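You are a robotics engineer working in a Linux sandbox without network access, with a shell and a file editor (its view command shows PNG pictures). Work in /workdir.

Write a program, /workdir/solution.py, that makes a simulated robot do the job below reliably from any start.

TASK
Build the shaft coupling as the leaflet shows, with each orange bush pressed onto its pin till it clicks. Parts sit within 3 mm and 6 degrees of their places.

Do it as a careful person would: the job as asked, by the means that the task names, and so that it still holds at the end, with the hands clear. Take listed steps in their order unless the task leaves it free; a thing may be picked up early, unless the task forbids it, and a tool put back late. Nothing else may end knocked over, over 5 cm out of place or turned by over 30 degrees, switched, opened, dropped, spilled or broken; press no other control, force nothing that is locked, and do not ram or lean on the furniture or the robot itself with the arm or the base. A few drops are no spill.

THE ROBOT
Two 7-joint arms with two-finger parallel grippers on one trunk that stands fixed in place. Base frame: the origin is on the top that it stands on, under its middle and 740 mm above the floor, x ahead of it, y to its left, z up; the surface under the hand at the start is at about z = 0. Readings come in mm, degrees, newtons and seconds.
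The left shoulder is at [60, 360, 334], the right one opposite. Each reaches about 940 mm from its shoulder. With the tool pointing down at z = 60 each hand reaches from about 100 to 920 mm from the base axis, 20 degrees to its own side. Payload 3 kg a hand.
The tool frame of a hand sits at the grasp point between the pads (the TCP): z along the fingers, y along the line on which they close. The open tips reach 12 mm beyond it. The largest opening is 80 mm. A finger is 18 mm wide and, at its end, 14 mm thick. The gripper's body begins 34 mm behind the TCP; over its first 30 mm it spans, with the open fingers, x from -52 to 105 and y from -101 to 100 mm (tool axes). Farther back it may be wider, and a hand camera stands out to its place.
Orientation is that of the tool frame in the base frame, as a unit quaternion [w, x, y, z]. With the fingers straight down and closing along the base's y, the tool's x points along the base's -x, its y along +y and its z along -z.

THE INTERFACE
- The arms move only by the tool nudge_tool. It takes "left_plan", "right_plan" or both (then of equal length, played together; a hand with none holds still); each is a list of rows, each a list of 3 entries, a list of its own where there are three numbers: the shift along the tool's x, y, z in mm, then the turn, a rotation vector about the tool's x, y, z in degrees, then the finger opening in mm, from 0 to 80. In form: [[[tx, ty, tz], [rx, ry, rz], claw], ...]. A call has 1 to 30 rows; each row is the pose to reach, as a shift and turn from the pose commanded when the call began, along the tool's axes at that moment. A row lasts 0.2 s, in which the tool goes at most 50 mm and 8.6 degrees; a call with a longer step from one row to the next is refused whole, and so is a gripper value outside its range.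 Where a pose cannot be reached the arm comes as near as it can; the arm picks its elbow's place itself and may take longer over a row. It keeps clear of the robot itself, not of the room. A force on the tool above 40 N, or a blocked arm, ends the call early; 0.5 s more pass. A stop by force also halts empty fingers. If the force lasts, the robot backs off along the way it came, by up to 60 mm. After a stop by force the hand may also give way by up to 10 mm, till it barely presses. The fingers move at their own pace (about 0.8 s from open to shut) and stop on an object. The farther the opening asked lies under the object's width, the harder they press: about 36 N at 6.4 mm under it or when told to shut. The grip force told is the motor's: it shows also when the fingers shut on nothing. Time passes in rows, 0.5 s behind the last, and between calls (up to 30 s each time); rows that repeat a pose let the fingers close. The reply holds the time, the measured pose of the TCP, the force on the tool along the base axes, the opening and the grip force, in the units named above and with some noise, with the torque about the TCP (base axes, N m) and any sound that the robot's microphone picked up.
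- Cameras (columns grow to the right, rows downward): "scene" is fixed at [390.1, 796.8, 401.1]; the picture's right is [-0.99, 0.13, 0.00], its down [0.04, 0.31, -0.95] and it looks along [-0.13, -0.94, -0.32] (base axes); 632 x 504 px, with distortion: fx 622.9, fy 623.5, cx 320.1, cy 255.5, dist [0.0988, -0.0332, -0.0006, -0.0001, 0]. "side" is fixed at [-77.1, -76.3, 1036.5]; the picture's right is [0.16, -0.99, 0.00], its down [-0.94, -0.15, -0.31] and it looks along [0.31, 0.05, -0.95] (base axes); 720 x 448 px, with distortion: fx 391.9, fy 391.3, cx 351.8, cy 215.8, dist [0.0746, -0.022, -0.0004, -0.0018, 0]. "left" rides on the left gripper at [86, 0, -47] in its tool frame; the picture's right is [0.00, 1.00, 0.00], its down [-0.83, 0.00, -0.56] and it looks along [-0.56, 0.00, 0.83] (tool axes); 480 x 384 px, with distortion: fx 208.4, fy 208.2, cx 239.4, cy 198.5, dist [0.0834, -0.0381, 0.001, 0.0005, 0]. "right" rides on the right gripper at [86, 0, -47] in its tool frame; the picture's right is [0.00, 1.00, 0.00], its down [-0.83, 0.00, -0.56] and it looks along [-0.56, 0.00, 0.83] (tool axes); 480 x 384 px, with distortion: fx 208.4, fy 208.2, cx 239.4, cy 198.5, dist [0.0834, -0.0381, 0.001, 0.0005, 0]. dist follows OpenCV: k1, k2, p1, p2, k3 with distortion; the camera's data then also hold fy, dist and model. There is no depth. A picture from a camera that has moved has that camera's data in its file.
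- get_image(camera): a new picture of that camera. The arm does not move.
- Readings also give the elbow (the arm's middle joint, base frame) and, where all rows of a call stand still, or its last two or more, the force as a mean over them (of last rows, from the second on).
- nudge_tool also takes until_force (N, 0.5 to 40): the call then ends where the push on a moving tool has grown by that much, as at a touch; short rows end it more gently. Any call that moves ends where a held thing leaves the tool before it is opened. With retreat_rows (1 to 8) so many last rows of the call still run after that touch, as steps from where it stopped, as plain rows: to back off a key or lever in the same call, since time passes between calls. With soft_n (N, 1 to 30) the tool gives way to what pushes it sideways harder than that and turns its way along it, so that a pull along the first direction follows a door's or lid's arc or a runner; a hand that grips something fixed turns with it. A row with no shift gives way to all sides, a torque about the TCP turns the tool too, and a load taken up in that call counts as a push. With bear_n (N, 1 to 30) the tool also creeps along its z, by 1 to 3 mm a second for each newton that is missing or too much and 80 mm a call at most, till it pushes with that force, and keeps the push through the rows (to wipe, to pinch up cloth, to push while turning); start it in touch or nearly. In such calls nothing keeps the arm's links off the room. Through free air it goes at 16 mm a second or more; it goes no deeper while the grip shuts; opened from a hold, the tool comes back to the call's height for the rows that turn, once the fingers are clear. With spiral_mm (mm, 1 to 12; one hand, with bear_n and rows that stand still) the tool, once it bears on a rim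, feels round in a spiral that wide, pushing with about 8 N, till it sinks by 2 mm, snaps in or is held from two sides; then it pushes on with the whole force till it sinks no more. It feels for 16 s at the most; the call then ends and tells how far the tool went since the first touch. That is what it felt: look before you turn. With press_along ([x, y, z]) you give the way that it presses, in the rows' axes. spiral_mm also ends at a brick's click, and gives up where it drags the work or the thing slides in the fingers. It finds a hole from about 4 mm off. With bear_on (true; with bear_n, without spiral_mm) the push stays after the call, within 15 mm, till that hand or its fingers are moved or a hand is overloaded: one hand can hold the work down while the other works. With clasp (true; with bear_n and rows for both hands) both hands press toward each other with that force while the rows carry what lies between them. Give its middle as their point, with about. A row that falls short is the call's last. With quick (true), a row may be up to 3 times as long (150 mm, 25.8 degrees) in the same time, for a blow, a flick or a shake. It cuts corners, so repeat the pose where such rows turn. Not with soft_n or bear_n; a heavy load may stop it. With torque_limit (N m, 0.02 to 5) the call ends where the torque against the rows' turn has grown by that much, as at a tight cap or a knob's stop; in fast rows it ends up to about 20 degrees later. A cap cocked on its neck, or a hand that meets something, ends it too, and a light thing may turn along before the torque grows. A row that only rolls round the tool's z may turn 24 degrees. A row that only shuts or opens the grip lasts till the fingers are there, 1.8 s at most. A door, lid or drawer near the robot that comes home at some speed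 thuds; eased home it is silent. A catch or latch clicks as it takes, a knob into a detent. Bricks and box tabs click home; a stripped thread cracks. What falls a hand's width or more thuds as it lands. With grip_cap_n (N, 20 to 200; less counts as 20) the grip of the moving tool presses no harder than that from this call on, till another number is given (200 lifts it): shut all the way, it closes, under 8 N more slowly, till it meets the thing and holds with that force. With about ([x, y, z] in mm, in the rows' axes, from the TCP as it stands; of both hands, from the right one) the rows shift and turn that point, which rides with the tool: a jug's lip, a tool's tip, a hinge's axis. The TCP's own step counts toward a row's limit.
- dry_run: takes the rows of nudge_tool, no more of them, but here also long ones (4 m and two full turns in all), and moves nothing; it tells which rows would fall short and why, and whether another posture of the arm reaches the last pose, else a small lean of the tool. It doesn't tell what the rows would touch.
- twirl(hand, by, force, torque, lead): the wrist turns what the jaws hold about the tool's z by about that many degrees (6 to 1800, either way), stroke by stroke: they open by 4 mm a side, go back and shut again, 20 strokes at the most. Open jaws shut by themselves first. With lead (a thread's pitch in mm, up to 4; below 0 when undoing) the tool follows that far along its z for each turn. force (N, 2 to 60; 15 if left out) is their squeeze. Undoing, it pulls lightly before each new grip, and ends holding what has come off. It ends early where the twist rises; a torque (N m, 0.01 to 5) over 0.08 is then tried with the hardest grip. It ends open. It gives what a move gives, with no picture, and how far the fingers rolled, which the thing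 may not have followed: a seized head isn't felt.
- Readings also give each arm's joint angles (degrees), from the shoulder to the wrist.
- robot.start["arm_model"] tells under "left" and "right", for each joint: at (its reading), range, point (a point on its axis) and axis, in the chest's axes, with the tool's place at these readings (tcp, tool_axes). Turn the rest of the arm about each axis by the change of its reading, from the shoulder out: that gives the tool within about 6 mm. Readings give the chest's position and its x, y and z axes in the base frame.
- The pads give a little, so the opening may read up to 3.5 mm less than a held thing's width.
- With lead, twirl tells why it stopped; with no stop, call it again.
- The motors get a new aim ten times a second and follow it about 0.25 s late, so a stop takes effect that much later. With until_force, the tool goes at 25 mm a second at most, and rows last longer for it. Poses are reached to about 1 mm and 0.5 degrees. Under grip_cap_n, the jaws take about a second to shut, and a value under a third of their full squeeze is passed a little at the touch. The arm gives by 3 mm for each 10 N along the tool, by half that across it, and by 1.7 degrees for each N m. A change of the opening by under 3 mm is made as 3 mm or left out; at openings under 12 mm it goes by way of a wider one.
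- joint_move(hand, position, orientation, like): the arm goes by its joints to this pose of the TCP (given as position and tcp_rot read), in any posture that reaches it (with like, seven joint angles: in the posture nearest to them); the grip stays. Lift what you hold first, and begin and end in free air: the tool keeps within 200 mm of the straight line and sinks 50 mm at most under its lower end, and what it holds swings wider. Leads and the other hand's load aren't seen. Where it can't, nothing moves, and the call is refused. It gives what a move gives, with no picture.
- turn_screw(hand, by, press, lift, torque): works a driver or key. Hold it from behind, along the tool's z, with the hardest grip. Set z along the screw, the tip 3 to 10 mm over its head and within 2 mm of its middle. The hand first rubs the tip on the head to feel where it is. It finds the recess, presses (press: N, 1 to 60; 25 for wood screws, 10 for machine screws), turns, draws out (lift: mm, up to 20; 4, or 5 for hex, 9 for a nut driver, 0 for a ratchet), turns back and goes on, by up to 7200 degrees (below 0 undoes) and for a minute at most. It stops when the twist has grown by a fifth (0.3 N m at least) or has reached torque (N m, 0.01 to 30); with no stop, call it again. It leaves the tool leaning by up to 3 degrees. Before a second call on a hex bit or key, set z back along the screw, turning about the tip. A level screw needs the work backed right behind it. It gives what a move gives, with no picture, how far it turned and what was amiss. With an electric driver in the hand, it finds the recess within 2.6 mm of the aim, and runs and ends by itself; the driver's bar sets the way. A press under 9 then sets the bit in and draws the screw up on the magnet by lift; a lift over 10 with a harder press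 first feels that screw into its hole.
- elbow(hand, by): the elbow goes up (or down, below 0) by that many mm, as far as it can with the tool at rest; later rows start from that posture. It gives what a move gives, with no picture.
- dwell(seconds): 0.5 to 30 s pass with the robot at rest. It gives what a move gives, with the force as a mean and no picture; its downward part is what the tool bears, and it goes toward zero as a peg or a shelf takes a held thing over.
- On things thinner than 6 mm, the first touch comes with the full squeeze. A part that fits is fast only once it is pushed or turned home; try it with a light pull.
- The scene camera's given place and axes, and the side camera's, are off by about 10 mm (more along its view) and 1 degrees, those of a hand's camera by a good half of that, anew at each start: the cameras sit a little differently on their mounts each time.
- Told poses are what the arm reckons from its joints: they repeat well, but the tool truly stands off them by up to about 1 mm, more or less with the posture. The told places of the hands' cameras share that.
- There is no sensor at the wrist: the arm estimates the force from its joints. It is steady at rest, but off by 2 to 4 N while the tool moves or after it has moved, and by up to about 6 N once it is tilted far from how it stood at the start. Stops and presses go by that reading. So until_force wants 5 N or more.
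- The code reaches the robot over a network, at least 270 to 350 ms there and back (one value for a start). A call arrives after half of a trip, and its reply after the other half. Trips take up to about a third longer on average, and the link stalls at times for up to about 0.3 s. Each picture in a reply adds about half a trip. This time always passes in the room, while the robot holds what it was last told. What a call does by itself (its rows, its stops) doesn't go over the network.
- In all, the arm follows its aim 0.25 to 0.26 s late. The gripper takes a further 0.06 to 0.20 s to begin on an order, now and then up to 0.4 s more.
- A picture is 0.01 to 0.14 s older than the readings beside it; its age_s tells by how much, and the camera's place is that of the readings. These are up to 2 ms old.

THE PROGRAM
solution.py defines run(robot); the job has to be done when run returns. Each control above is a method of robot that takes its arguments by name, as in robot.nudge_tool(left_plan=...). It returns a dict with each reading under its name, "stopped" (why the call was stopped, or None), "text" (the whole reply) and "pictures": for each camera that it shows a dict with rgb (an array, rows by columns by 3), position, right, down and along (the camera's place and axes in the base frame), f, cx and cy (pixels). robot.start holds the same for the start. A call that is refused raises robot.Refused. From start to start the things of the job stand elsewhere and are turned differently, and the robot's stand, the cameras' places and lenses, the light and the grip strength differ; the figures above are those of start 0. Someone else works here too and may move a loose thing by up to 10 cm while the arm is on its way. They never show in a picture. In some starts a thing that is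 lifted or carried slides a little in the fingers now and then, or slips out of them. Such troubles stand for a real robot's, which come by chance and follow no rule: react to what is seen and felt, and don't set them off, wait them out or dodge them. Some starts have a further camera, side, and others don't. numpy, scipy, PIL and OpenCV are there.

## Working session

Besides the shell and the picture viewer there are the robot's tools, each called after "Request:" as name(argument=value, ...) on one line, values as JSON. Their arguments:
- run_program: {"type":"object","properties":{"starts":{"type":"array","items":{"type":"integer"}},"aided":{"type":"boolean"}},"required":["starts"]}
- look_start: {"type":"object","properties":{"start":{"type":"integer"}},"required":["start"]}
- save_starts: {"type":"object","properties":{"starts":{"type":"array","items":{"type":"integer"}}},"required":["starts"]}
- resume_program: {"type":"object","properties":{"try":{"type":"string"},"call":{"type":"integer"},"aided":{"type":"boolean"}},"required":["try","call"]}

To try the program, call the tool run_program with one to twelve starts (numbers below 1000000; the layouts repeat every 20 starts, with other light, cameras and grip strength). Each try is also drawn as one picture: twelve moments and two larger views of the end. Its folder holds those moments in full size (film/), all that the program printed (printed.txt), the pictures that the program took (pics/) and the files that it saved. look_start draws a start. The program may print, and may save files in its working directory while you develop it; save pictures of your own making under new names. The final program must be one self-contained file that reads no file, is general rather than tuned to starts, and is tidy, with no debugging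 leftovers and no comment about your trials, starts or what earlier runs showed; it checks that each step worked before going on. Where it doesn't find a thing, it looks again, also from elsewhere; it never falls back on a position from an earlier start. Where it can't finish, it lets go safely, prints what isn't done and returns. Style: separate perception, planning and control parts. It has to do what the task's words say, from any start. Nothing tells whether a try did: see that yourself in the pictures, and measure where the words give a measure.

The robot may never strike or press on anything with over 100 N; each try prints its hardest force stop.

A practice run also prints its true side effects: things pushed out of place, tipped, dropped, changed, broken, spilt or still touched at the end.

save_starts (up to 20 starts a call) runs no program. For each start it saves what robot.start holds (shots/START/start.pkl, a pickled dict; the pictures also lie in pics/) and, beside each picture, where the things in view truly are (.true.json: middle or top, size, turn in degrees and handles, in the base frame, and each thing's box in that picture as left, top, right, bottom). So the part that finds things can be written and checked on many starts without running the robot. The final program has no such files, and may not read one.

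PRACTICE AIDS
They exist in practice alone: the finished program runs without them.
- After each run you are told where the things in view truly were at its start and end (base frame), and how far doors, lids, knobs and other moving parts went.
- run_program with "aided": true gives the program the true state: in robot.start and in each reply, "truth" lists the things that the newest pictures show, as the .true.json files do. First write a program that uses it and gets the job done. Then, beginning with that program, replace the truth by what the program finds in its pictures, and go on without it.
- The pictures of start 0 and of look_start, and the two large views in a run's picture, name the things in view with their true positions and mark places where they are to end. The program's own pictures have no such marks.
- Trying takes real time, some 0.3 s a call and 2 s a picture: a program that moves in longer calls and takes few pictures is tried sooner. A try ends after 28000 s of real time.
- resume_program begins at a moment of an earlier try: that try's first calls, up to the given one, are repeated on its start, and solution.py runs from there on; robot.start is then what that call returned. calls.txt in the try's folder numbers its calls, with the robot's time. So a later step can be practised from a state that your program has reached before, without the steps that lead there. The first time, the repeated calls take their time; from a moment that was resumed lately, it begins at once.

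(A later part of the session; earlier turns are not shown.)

View /workdir/runs/012_start21/film.png

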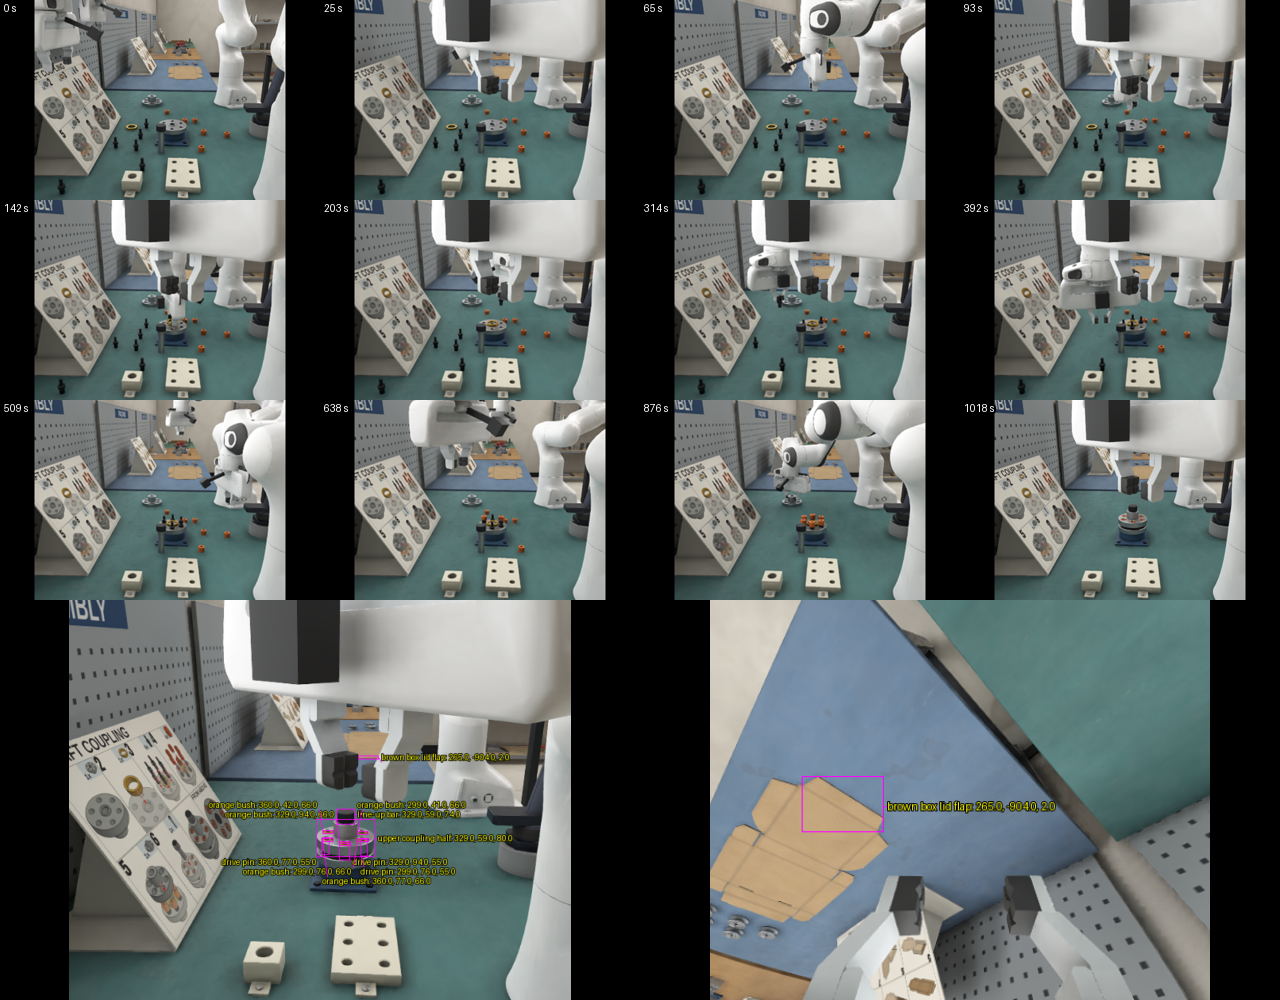

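```bash
cd /workdir; cp -r src bak/src_first; grep -E "^   |!!!|push_in|REFUSED|dry" runs/012_start21/log.txt | cut -c1-190 | awk 'NR<=32 || NR>=75' | head -120
```

```text
   SCENE [('upper half', 443, -311, 22), ('ring', 489, -11, 5), ('bush', 242, -84, 10), ('bush', 283, -78, 10), ('bush', 135, 40, 9), ('bush', 217, 28, 9), ('bush', 361, -175, 9), ('bush', 2
   REACH ('ring', 'right', array([489.5, -11.4,  15.2]), 'yaw -45 tilt 0 cost 0.1', 56.0, False)
   GRIP True held [ 0.2  0.  14.2] [  0.2   0.  -57.3] ring [489.9 -11.9   5.7] off [0.9 0.1 1.7] tilt 0/0
   REACH ('ring', 'right', array([330.4,  60.5,  64.2]), 'yaw 15 tilt 0 cost 1.2', 47.6, False)
   HELD [ 0.2  0.  14.1] [  0.2  -0.  -57.3] ring [329.9  60.3 122.7] off [-0.1  0.3  1.7] tilt 0/0
   SEAT [329.7  60.6  50.2] lower half [329.7  60.6  25.2] off [-0.3  0.6 -5.8] tilt 0/0 yaw 0.0
   HELD [ 0.2  0.  15.3] [  0.2  -0.  -57.3] ring [330.1  60.3  62.7] off [1.1 0.3 0.7] tilt 0/0
   SEAT [330.1  60.6  50.2] lower half [330.1  60.6  25.2] off [ 0.1  0.6 -5.8] tilt 0/0 yaw -0.1
66 go r push_in<seat t145 [330.3  60.6  62.9] err [-0.   0.1  2.7] F [-2.7, -3.6, 7.6] w 41.0  
   DONE ring [330.2  60.8  54.2] off [0.2 0.8 0.2] tilt 0/0 from seat [0.1 0.2 0. ] click False real 118
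   REACH ('pin', 'right', array([432.5, -17.8,  37.2]), 'yaw -0 tilt 0 cost 0.1', 22.0, False)
   GRIP True held [ 0.4  0.  36.4] [  0.    0.  -57.3] pin [433.  -17.3  21. ] off [1.  0.7 1. ] tilt 0/0
   REACH ('pin', 'right', array([299.6,  43.1,  71.6]), 'yaw -150 tilt 0 cost 0.5', 16.0, False)
   HELD [ 0.4  0.  36.6] [  0.   -0.  -57.3] pin [300.2  43.1 137.7] off [-0.8  0.1  0.7] tilt 0/0
   SEAT [300.1  43.2  35.2] lower half [330.2  60.6  25.2] off [ 0.2  0.6 -5.8] tilt 0/0 yaw 0.1
   HELD [ 0.4  0.  39.6] [  0.   -0.  -57.3] pin [300.3  43.1  74. ] off [-0.7  0.1 -2. ] tilt 0/0
   SEAT [299.9  43.   35.2] lower half [330.   60.4  25.2] off [ 0.   0.4 -5.8] tilt 0/0 yaw -0.1
87 go r push_in<seat t213 [299.5  42.8  72.4] err [-0.2 -0.2  0.3] F [-1.2, -0.9, 0.5] w 7.0  
   DONE pin [299.5  42.9  55.2] off [-0.5 -0.1  0.2] tilt 0/0 from seat [-0.4 -0.1  0. ] click False real 194
   REACH ('pin', 'right', array([442. , 161.8,  36.8]), 'yaw 180 tilt 0 cost 0.2', 22.0, False)
   GRIP True held [ 0.1  0.  36.9] [  0.1  -0.  -57.3] pin [440.4 161.   20.3] off [-1.6 -0.   0.3] tilt 0/0
   REACH ('pin', 'right', array([360.3,  77.8,  72.2]), 'yaw 30 tilt 0 cost 0.6', 16.0, False)
   HELD [ 0.1  0.  36.7] [  0.1  -0.  -57.3] pin [360.   78.1 138.2] off [1.  1.1 0.2] tilt 0/0
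   SEAT [360.3  78.1  35.1] lower half [330.2  60.8  25.1] off [ 0.2  0.8 -5.9] tilt 0/0 yaw -0.1
   HELD [ 0.1  0.  41.5] [  0.1  -0.  -57.3] pin [360.6  77.9  72.3] off [ 1.6  0.9 -2.7] tilt 0/0
   SEAT [360.4  78.3  35.3] lower half [330.3  60.9  25.3] off [ 0.3  0.9 -5.7] tilt 0/0 yaw 0.0
108 go r push_in<seat t274 [360.5  78.3  74.3] err [ 0.1  0.2 -0. ] F [0.7, 0.3, -0.4] w 7.0  
   DONE pin [360.2  78.2  55.3] off [0.2 1.2 0.3] tilt 0/0 from seat [-0.2 -0.1 -0. ] click False real 263
   REACH ('pin', 'right', array([440.7,  78. ,  36.9]), 'yaw 120 tilt 0 cost 0.1', 22.0, False)
   GRIP True held [-0.1  0.  36.5] [  0.1   0.  -57.3] pin [439.9  78.3  20.6] off [-1.1  1.3  0.6] tilt 0/0
   REACH ('pin', 'right', array([330.4,  26. ,  71.8]), 'yaw 105 tilt 0 cost 1.7', 16.0, False)
   HELD [-0.1  0.  36.6] [  0.1  -0.  -57.3] pin [330.2  25.8 138.4] off [-0.8  0.8  0.4] tilt 0/0
   GRIP True held [ 0.   0.  16.2] [  0.4   0.  -57.3] bush [215.5  26.3   9.6] off [-1.5 -0.7  0.6] tilt 1/0
   REACH ('bush', 'left', array([298.7,  41.2,  74.1]), 'yaw -134 tilt 0 cost 3.6', 25.3, False)
   HELD [ 0.  0. 17.] [  0.4   0.  -57.3] bush [299.   41.  127.8] off [-1.  -1.  -1.2] tilt 0/1
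   SEAT [298.9  41.5  57.8] lower half [329.3  59.5  25.8] off [-0.7  0.5 -5.2] tilt 0/0 yaw 0.9
   HELD [ 0.  -0.  15.5] [  0.4   0.  -57.3] bush [299.   41.   93.4] off [-1.  -1.   1.4] tilt 0/1
   SEAT [298.9  41.5  58. ] lower half [329.1  59.3  26. ] off [-0.9  0.3 -5. ] tilt 0/0 yaw 0.9
240 go l push_in<seat t600 [298.8  41.4  71. ] err [-0.1 -0.7 18.9] F [-1.3, 0.2, -1.1] w 18.3  ["stopped in row 8 (left hand): the force on the tool changed by as much as was asked; the com
   SEAT [299.   41.6  58.2] lower half [329.1  59.3  26.2] off [-0.9  0.3 -4.8] tilt 0/0 yaw 0.8
   HELD [ 0.  -0.  15.4] [  0.4   0.  -57.3] bush [298.8  41.2  92.1] off [-1.2 -0.8  1.1] tilt 0/0
   SEAT [299.3  41.8  58.5] lower half [329.3  59.5  26.5] off [-0.7  0.5 -4.5] tilt 0/0 yaw 0.7
245 go l push_in<seat t607 [299.2  41.7  71.4] err [ 0.6 -0.5 19.4] F [-1.7, -0.3, -2.0] w 18.3  ["stopped in row 7 (left hand): the force on the tool changed by as much as was asked; the co
246 go l push_in<seat t611 [299.2  41.7  90.8] err [ -0.8  -0.8 -16. ] F [-1.2, -0.3, 1.9] w 18.3  ['the left tool went since the first touch: [-0.9, 0.2, -15.9]', 'stopped in row 3 (left ha
   DONE bush [299.   41.6  67.5] off [-1.  -0.4  1.5] tilt 0/0 from seat [-0.3 -0.3  0. ] click True real 685
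   REACH ('bush', 'right', array([235. , 152.6,  16.8]), 'yaw -0 tilt 0 cost 0.4', 33.0, False)
   GRIP True held [ 0.   0.  16.8] [  0.1   0.  -57.3] bush [235.7 153.4   9.5] off [0.7 0.4 0.5] tilt 0/0
   REACH ('bush', 'right', array([329.3,  93.8,  75.3]), 'yaw 106 tilt 0 cost 3.5', 24.9, False)
   HELD [ 0.   0.  16.4] [  0.1  -0.  -57.3] bush [329.   93.8 129.1] off [0.  0.8 1.1] tilt 0/0
   SEAT [329.9  94.3  57.5] lower half [329.9  59.4  25.5] off [-0.1  0.4 -5.5] tilt 0/0 yaw 0.3
   HELD [ 0.   0.  16.4] [  0.1  -0.  -57.3] bush [330.1  94.   91.3] off [0.1 1.  0.3] tilt 0/0
   SEAT [329.7  94.4  57.7] lower half [329.8  59.4  25.7] off [-0.2  0.4 -5.3] tilt 0/0 yaw 0.4
270 go r push_in<seat t674 [329.7  94.5  71.6] err [-0.   0.4 19. ] F [0.1, -0.7, 0.4] w 17.9  ["stopped in row 8 (right hand): the force on the tool changed by as much as was asked; the com
   SEAT [329.7  94.5  57.6] lower half [329.7  59.5  25.6] off [-0.3  0.5 -5.4] tilt 0/0 yaw 0.4
   HELD [ 0.   0.  16.4] [  0.1  -0.  -57.3] bush [329.8  94.2  91.3] off [-0.2  1.2  0.3] tilt 0/0
   SEAT [329.7  94.5  57.7] lower half [329.8  59.4  25.7] off [-0.2  0.4 -5.3] tilt 0/0 yaw 0.5
275 go r push_in<seat t683 [329.7  94.6  71.6] err [-0.1  0.4  3.7] F [-0.3, -1.8, 2.9] w 17.9  ["stopped in row 17 (right hand): the force on the tool changed by as much as was asked; the c
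   DONE bush [329.9  95.   66.7] off [-0.1  1.   0.7] tilt 0/0 from seat [0.2 0.5 0. ] click True real 799
   REACH ('bush', 'left', array([242. , -83.8,  17.4]), 'yaw -30 tilt 0 cost 0.4', 33.0, False)
   GRIP True held [-0.1  0.  16.4] [ -0.2  -0.  -57.3] bush [241.8 -84.1  10.5] off [-0.2 -0.1  1.5] tilt 0/0
   REACH ('bush', 'left', array([330.2,  24.8,  74.1]), 'yaw 0 tilt 0 cost 4.9', 24.9, False)
   HELD [-0.1 -0.  16.3] [ -0.2   0.  -57.3] bush [330.2  24.2 128.9] off [0.2 0.2 0.9] tilt 0/0
   SEAT [330.4  23.8  57.6] lower half [329.4  58.9  25.6] off [-0.6 -0.1 -5.4] tilt 0/0 yaw 0.6
   HELD [-0.1 -0.  16.1] [ -0.2   0.  -57.3] bush [330.2  23.7  92.2] off [ 0.2 -0.3  1.2] tilt 0/0
   SEAT [330.3  24.   57.6] lower half [329.5  59.   25.6] off [-0.5  0.  -5.4] tilt 0/0 yaw 0.5
300 go l push_in<seat t744 [330.2  24.   71.2] err [0.4 0.2 4.9] F [-0.9, 0.7, -0.5] w 17.9  ["stopped in row 16 (left hand): the force on the tool changed by as much as was asked; the comma
   DONE bush [330.5  23.9  66.6] off [ 0.5 -0.1  0.6] tilt 0/0 from seat [ 0.2 -0.   0. ] click True real 881
   REACH ('bush', 'left', array([283. , -77.6,  17.1]), 'yaw 15 tilt 0 cost 0.1', 33.0, False)
   GRIP True held [ 0.1  0.  15.8] [ -0.1  -0.  -57.3] bush [282.6 -77.9  10.6] off [-0.4  0.1  1.6] tilt 0/0
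   REACH ('bush', 'left', array([359.3,  76.6,  73.5]), 'yaw -44 tilt 0 cost 5.5', 24.9, False)
   HELD [ 0.1 -0.  15.6] [ -0.1   0.  -57.3] bush [359.2  76.9 129.2] off [-0.8 -0.1  2.2] tilt 0/0
   SEAT [360.   76.2  57.3] lower half [329.7  58.7  25.3] off [-0.3 -0.3 -5.7] tilt 0/0 yaw 1.4
   HELD [ 0.1 -0.  17.1] [ -0.1   0.  -57.3] bush [359.9  76.3  89.6] off [-0.1  0.3 -0.4] tilt 0/0
   SEAT [360.2  75.9  57.2] lower half [329.8  58.5  25.2] off [-0.2 -0.5 -5.8] tilt 0/0 yaw 1.4
322 go l push_in<seat t790 [360.3  75.8  71.8] err [ 0.4 -0.6 18.4] F [-1.0, 0.4, -0.2] w 17.9  ["stopped in row 9 (left hand): the force on the tool changed by as much as was asked; the com
   SEAT [360.2  75.8  57.2] lower half [329.8  58.5  25.2] off [-0.2 -0.5 -5.8] tilt 0/0 yaw 1.4
   HELD [ 0.1 -0.  15.4] [ -0.1   0.  -57.3] bush [360.2  75.4  92.9] off [-0.8 -0.6  1.9] tilt 0/5
   SEAT [360.2  75.7  57.2] lower half [329.7  58.4  25.2] off [-0.3 -0.6 -5.8] tilt 0/0 yaw 1.4
327 go l push_in<seat t800 [360.3  75.6  70.1] err [ 0.1 -0.3  4.4] F [-0.5, 1.1, -0.6] w 17.9  ['heard: snap', "stopped in row 18 (left hand): the force on the tool changed by as much as wa
   DONE bush [360.2  76.1  66.2] off [ 0.2 -0.9  0.2] tilt 0/0 from seat [-0.1  0.4 -0. ] click True real 951
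   REACH ('bush', 'left', array([ 361.2, -175.1,   16.7]), 'yaw -60 tilt 0 cost 0.2', 33.0, False)
   GRIP True held [ 0.5  0.  15.6] [  0.    0.  -57.3] bush [ 359.8 -176.6    9.9] off [-0.2 -0.6  0.9] tilt 0/0
   REACH ('bush', 'left', array([299. ,  74.9,  72.8]), 'yaw -104 tilt 0 cost 6.2', 24.9, False)
   HELD [ 0.5 -0.  15.2] [  0.    0.  -57.3] bush [299.1  75.1 129.8] off [-0.9 -0.9  1.8] tilt 0/1
   SEAT [298.7  75.   57.3] lower half [329.6  58.8  25.3] off [-0.4 -0.2 -5.7] tilt 0/0 yaw 1.5
   HELD [ 0.5 -0.  15.2] [  0.    0.  -57.3] bush [299.1  75.2  91.1] off [-0.9 -0.8  1.1] tilt 0/1
   SEAT [298.5  74.9  57. ] lower half [329.5  58.9  25. ] off [-0.5 -0.1 -6. ] tilt 0/0 yaw 1.4
349 go l push_in<seat t840 [298.4  74.4  69.6] err [ 0.1 -0.4 20.4] F [0.6, 0.5, 0.7] w 17.9  ["stopped in row 6 (left hand): the force on the tool changed by as much as was asked; the comma
   SEAT [298.5  74.9  57. ] lower half [329.6  58.9  25. ] off [-0.4 -0.1 -6. ] tilt 0/0 yaw 1.3
   HELD [ 0.5 -0.  15.1] [  0.    0.  -57.3] bush [298.4  74.6  91.3] off [-0.6 -1.4  1.3] tilt 0/1
   SEAT [298.5  74.8  57. ] lower half [329.6  58.7  25. ] off [-0.4 -0.3 -6. ] tilt 0/0 yaw 1.2
354 go l push_in<seat t847 [298.5  74.3  69.6] err [ 0.2 -0.2 20.5] F [-3.6, -0.2, 0.0] w 17.9  ["stopped in row 5 (left hand): the force on the tool changed by as much as was asked; the com
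355 go l push_in<seat t850 [298.5  74.3  90.1] err [ -0.2   0.8 -16.2] F [-3.3, 1.3, 7.4] w 17.9  ['the left tool went since the first touch: [-0.4, 1.2, -16.2]', 'heard: snap', 'stopped in 
   DONE bush [298.1  75.8  66. ] off [-0.9 -1.2 -0. ] tilt 0/0 from seat [-0.5  1.  -0. ] click True real 1026
   REACH ('upper half', 'left', array([ 442.8, -310.6,   38.1]), 'yaw -120 tilt 0 cost 0.4', 55.0, False)
   GRIP True held [-0.2  0.  37.6] [  0.4  -0.  -57.3] upper half [ 441.6 -311.1   23.3] off [-0.4 -0.1  1.3] tilt 0/0 yaw 0.1
   REACH ('upper half', 'left', array([329.5,  58.6,  95.6]), 'yaw -125 tilt 0 cost 0.5', 48.7, False)
   HELD [-0.6 -0.2 37.5] [  0.8   0.1 -57.3] upper half [295.2   9.1 137.2] off [-0.8  0.1  1.2] tilt 0/0 yaw -0.4
   SEAT [328.8  59.3  58. ] lower half [328.8  59.3  25. ] off [-0.2  0.3 -6. ] tilt 0/0 yaw 1.3
   HELD [-0.8 -0.1 37.6] [  0.9   0.1 -57.3] upper half [328.8  59.5 104. ] off [-0.2  0.5  1. ] tilt 0/0 yaw 0.1
   SEAT [328.8  59.3  58. ] lower half [328.8  59.3  25. ] off [-0.2  0.3 -6. ] tilt 0/0 yaw 1.3
377 go l push_in<seat t896 [329.   59.4  93. ] err [ 0.2 -0.4  3.9] F [0.0, 0.5, -4.0] w 41.7  ["stopped in row 18 (left hand): the force on the tool changed by as much as was asked; the com
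   DONE upper half [329.   58.3  80. ] off [-0.  -0.7 -0. ] tilt 0/0 yaw 0.3 from seat [ 0.2 -1.   0. ] click False real 1075
   REACH ('bar', 'right', array([362.1, 166.1,  89.7]), 'yaw 15 tilt 0 cost 0.4', 44.0, False)
   GRIP True held [ 0.6  0.  89.1] [ -0.2   0.  -57.3] bar [362.3 166.5  47.5] off [1.3 0.5 0.5] tilt 0/0
!!! SETBACK a bar slipped out of the hand
   SCENE [('bar', 362, 166, 47)] missing []
   REACH ('bar', 'right', array([361.8, 166.2,  89.8]), 'yaw 15 tilt 0 cost 0.4', 44.0, False)
   GRIP True held [ 0.2  0.  89.1] [ -0.2   0.  -57.3] bar [362.4 167.1  47.3] off [0.4 1.1 0.3] tilt 0/0
   REACH ('bar', 'right', array([328.9,  58.3, 116.1]), 'yaw -29 tilt 0 cost 2.0', 36.6, False)
   HELD [ 0.3  0.  90.6] [ -0.2  -0.  -57.3] bar [329.1  58.4 170.3] off [1.1 0.4 2.3] tilt 0/0
   SEAT [329.1  59.5  27.1] lower half [329.   60.5  25.1] off [-0.   1.5 -5.9] tilt 0/0 yaw 1.3
   HELD [ 0.2  0.  94.6] [ -0.2  -0.  -57.3] bar [328.8  59.4 151.7] off [ 0.8  0.4 -2.3] tilt 0/0
   SEAT [329.1  59.5  27.2] lower half [328.9  60.5  25.2] off [-0.1  1.5 -5.8] tilt 0/0 yaw 1.3
423 go r push_in<seat t1001 [329.1  59.5 160.1] err [ 0.4 -0.5  0.2] F [-1.3, -0.1, -1.3] w 29.6  
424 go r push_in<seat t1007 [329.1  59.5 119.3] err [ 0.6 -0.   0.6] F [0.7, -0.4, 1.8] w 29.6  
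   DONE bar [328.9  59.9  73.7] off [-0.1  0.9 -0.3] tilt 0/1 from seat [-0.2  0.4 -0. ] click False real 1186
```

```bash
cd /workdir; awk '$1>=92 && $1<=112 && $1+0>0' runs/012_start21/log.txt | cut -c1-170; sed -n '1,12p' runs/012_start21/log.txt | cut -c1-170;  grep -E "^(27[5-9]|30[0-3]|32[7-9]|24[6-8]) " runs/012_start21/log.txt | cut -c1-330; grep -E "SETBACK" -B3 -A3 runs/012_start21/log.txt | cut -c1-200; awk '/DONE pin/{c++} c>=6' runs/012_start21/log.txt | grep push_in | head -3 | cut -c1-150
```

```text
93 go r take t242 [442.  161.8 155. ] err [-0.5 -0.3 -0.1] F [0.0, 0.9, -0.4] w 22.2  
94 look r take view 32
95 go r take t248 [441.6 161.8  59.8] err [ 0.1 -0.2 -0.1] F [1.2, -0.3, 0.0] w 22.2  
96 look r take view 33
97 go r take t250 [440.8 161.   59.8] err [0.2 0.1 0.3] F [-0.4, -0.7, -0.2] w 22.2  
98 go r take t253 [440.8 161.   37. ] err [-0.5  0.   0.1] F [-0.7, -0.1, 0.5] w 22.2  
99 look r take view 34
100 go r grip<take t255 [440.8 161.   37. ] err [-0.5  0.   0.2] F [-0.7, -0.1, 0.5] w 7.0  
101 go r rise<take t258 [440.8 161.  155. ] err [-0.1  0.4  0.2] F [0.3, 0.3, -1.0] w 7.0  
102 jm r seat t264 [360.3  77.8 154.9] err [-0.2  0.4 -0. ] F [0.3, 1.1, -2.1] w 7.0 q [ 57  13  -2 131   0  36  25] dq 0 
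104 look r look_with_load<seat view 35
105 go r line_up<seat t268 [360.5  78.2  93.8] err [ 0.2 -0.2 -0. ] F [-1.5, -0.1, 0.5] w 7.0  
106 look r look_with_load<seat view 36
107 go r line_up<seat t270 [360.5  78.3  95.8] err [ 0.1 -0.3 -0.3] F [-0.1, -0.3, -0.1] w 7.0  
108 go r push_in<seat t274 [360.5  78.3  74.3] err [ 0.1  0.2 -0. ] F [0.7, 0.3, -0.4] w 7.0  
109 go r release<seat t276 [360.5  78.3  74.3] err [ 0.1  0.1 -0. ] F [0.6, 0.3, -0.1] w 16.4  
110 go r rise<seat t278 [360.5  78.3 154.9] err [-0.5 -0.5 -0.2] F [-1.0, 0.4, -0.3] w 16.4  
111 look r confirm<seat view 37
112 jm r take t298 [440.7  78.  155. ] err [ 0.2  0.  -0.7] F [-0.1, -0.4, 0.2] w 16.4 q [ 47  20   2 120  -1  40 -70] dq 2 
1 go l survey t2 [520.  296.9 345. ] err [-0.6  0.  -0.2] F [0.8, 0.0, -3.4] w 20.3  
2 go r survey t4 [ 520.  -140.5  356.2] err [-0.2  0.2 -0.6] F [0.2, -0.1, 0.0] w 19.9  
3 jm l park<survey t7 [307.8 620.4 331.5] err [-0.3  0.6 -0.7] F [-0.7, -0.1, 0.5] w 20.3 q [ 27 -72 -56 147 -53  91  45] dq 4 
4 jm r survey t9 [ 420. -420.  230.] err [-0.5 -0.2  0.1] F [1.2, 0.5, 0.8] w 19.9 q [  2  -5 -10 138  -4  76  -5] dq 0 
5 look r survey view 0
6 jm r survey t12 [ 500. -340.  300.] err [0.4 0.3 0. ] F [-0.6, 0.8, 0.3] w 19.9 q [  1  -8  -8 133  27  72  51] dq 1 
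7 look r survey view 1
8 jm r survey t15 [ 280. -400.  230.] err [ 0.  -0.1  0.5] F [1.1, 2.7, -0.5] w 19.9 q [ -9 -31   2 163  -3  78  -7] dq 1 
9 look r survey view 2
10 jm r survey t18 [ 170. -160.  230.] err [-0.2 -0.1  0.2] F [1.1, 1.3, -0.2] w 19.9 q [ 62 -30  -1 162   0  78   1] dq 0 
11 look r survey view 3
12 jm r survey t21 [260. -40. 230.] err [-0.1  0.3  0. ] F [0.2, 0.5, 1.1] w 19.9 q [ 60  -4  -7 138  11  75  17] dq 4 
246 go l push_in<seat t611 [299.2  41.7  90.8] err [ -0.8  -0.8 -16. ] F [-1.2, -0.3, 1.9] w 18.3  ['the left tool went since the first touch: [-0.9, 0.2, -15.9]', 'stopped in row 3 (left hand): it sank and bears again, or is held from two sides; the commanded pose is now the measured one']
247 go l seat t614 [298.4  40.9  65.9] err [ 0.  -0.3  7.8] F [-1.2, 0.0, -2.2] w 18.3  ['heard: snap', "stopped in row 10 (left hand): the force on the tool changed by as much as was asked; the commanded pose now lies on the row's line, as far along as t"]
248 go l release<seat t616 [298.4  40.9  73.7] err [ 0.  -0.3  0. ] F [-1.1, 0.6, -2.2] w 25.4  
275 go r push_in<seat t683 [329.7  94.6  71.6] err [-0.1  0.4  3.7] F [-0.3, -1.8, 2.9] w 17.9  ["stopped in row 17 (right hand): the force on the tool changed by as much as was asked; the commanded pose now lies on the row's line, as far along as "]
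276 go r seat t686 [329.7  94.6  66.1] err [0.  0.6 8.1] F [-4.7, -4.1, 19.4] w 17.9  ['heard: snap']
277 go r release<seat t688 [329.7  95.2  74.2] err [-0.1  0.   0. ] F [-1.0, -0.4, 0.9] w 17.9  
278 go r release<seat t690 [329.7  95.2  74.2] err [-0.1  0.   0. ] F [-0.9, -0.2, 0.3] w 25.0  
279 go r rise<seat t692 [329.7  95.2 136.5] err [ 0.3 -0.3  0.4] F [0.0, 0.9, 0.0] w 25.0  
300 go l push_in<seat t744 [330.2  24.   71.2] err [0.4 0.2 4.9] F [-0.9, 0.7, -0.5] w 17.9  ["stopped in row 16 (left hand): the force on the tool changed by as much as was asked; the commanded pose now lies on the row's line, as far along as t"]
301 go l seat t747 [330.2  24.   65.7] err [ 0.3 -0.2  8.2] F [-6.1, 5.8, 21.3] w 17.9  ['heard: snap']
302 go l release<seat t749 [330.5  23.8  73.9] err [-0.1  0.1  0.1] F [-1.5, -0.4, -0.9] w 17.9  
303 go l release<seat t751 [330.5  23.8  73.9] err [-0.1  0.1  0.1] F [-1.4, -0.6, -1.2] w 25.0  
327 go l push_in<seat t800 [360.3  75.6  70.1] err [ 0.1 -0.3  4.4] F [-0.5, 1.1, -0.6] w 17.9  ['heard: snap', "stopped in row 18 (left hand): the force on the tool changed by as much as was asked; the commanded pose now lies on the row's line, as far along as t"]
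328 go l release<seat t802 [360.3  75.6  74.5] err [ 0.3 -0.3  1. ] F [-0.5, 1.5, -0.5] w 25.0  
329 go l rise<seat t804 [360.3  75.6 135.6] err [0.2 0.3 0.9] F [-1.5, 0.4, -2.2] w 25.0  
392 go r grip<take t930 [362.5 166.8  89.9] err [ 0.2 -0.4  0.2] F [-0.2, 1.0, -0.7] w 29.6  
   GRIP True held [ 0.6  0.  89.1] [ -0.2   0.  -57.3] bar [362.3 166.5  47.5] off [1.3 0.5 0.5] tilt 0/0
393 go r rise<take t931 [362.5 166.8 215.2] err [ -0.3  -0.2 -64.5] F [-0.1, -0.4, -1.1] w 0.0  ['stopped in row 5 (right hand): the held thing left the tool; the commanded pose is now the measured on
!!! SETBACK a bar slipped out of the hand
394 go r rise<recover t933 [362.2 166.6 215.2] err [-0.1 -0.4  0.1] F [0.2, 1.7, -0.1] w 0.0  
395 jm r look_around<recover t935 [391.3 136.9 191.1] err [-0.2 -0.4 -0.2] F [0.3, 1.3, 0.0] w 0.0 q [57 32  0 91 -1 82 -3] dq 2 
396 go r look_around<recover t937 [391.3 136.9 191.1] err [-0.1 -0.3 -0.2] F [0.3, 1.4, 0.0] w 19.9  
216 go l push_in<seat t539 [359.6  41.3  71.2] err [ 0.7 -0.9  3.4] F [-1.7, 0.7, 8.4] w 17.9  
240 go l push_in<seat t600 [298.8  41.4  71. ] err [-0.1 -0.7 18.9] F [-1.3, 0.2, -1.1] w 18.3  ["stopped in row 8 (left hand): the force on the tool 
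245 go l push_in<seat t607 [299.2  41.7  71.4] err [ 0.6 -0.5 19.4] F [-1.7, -0.3, -2.0] w 18.3  ["stopped in row 7 (left hand): the force on the tool
```

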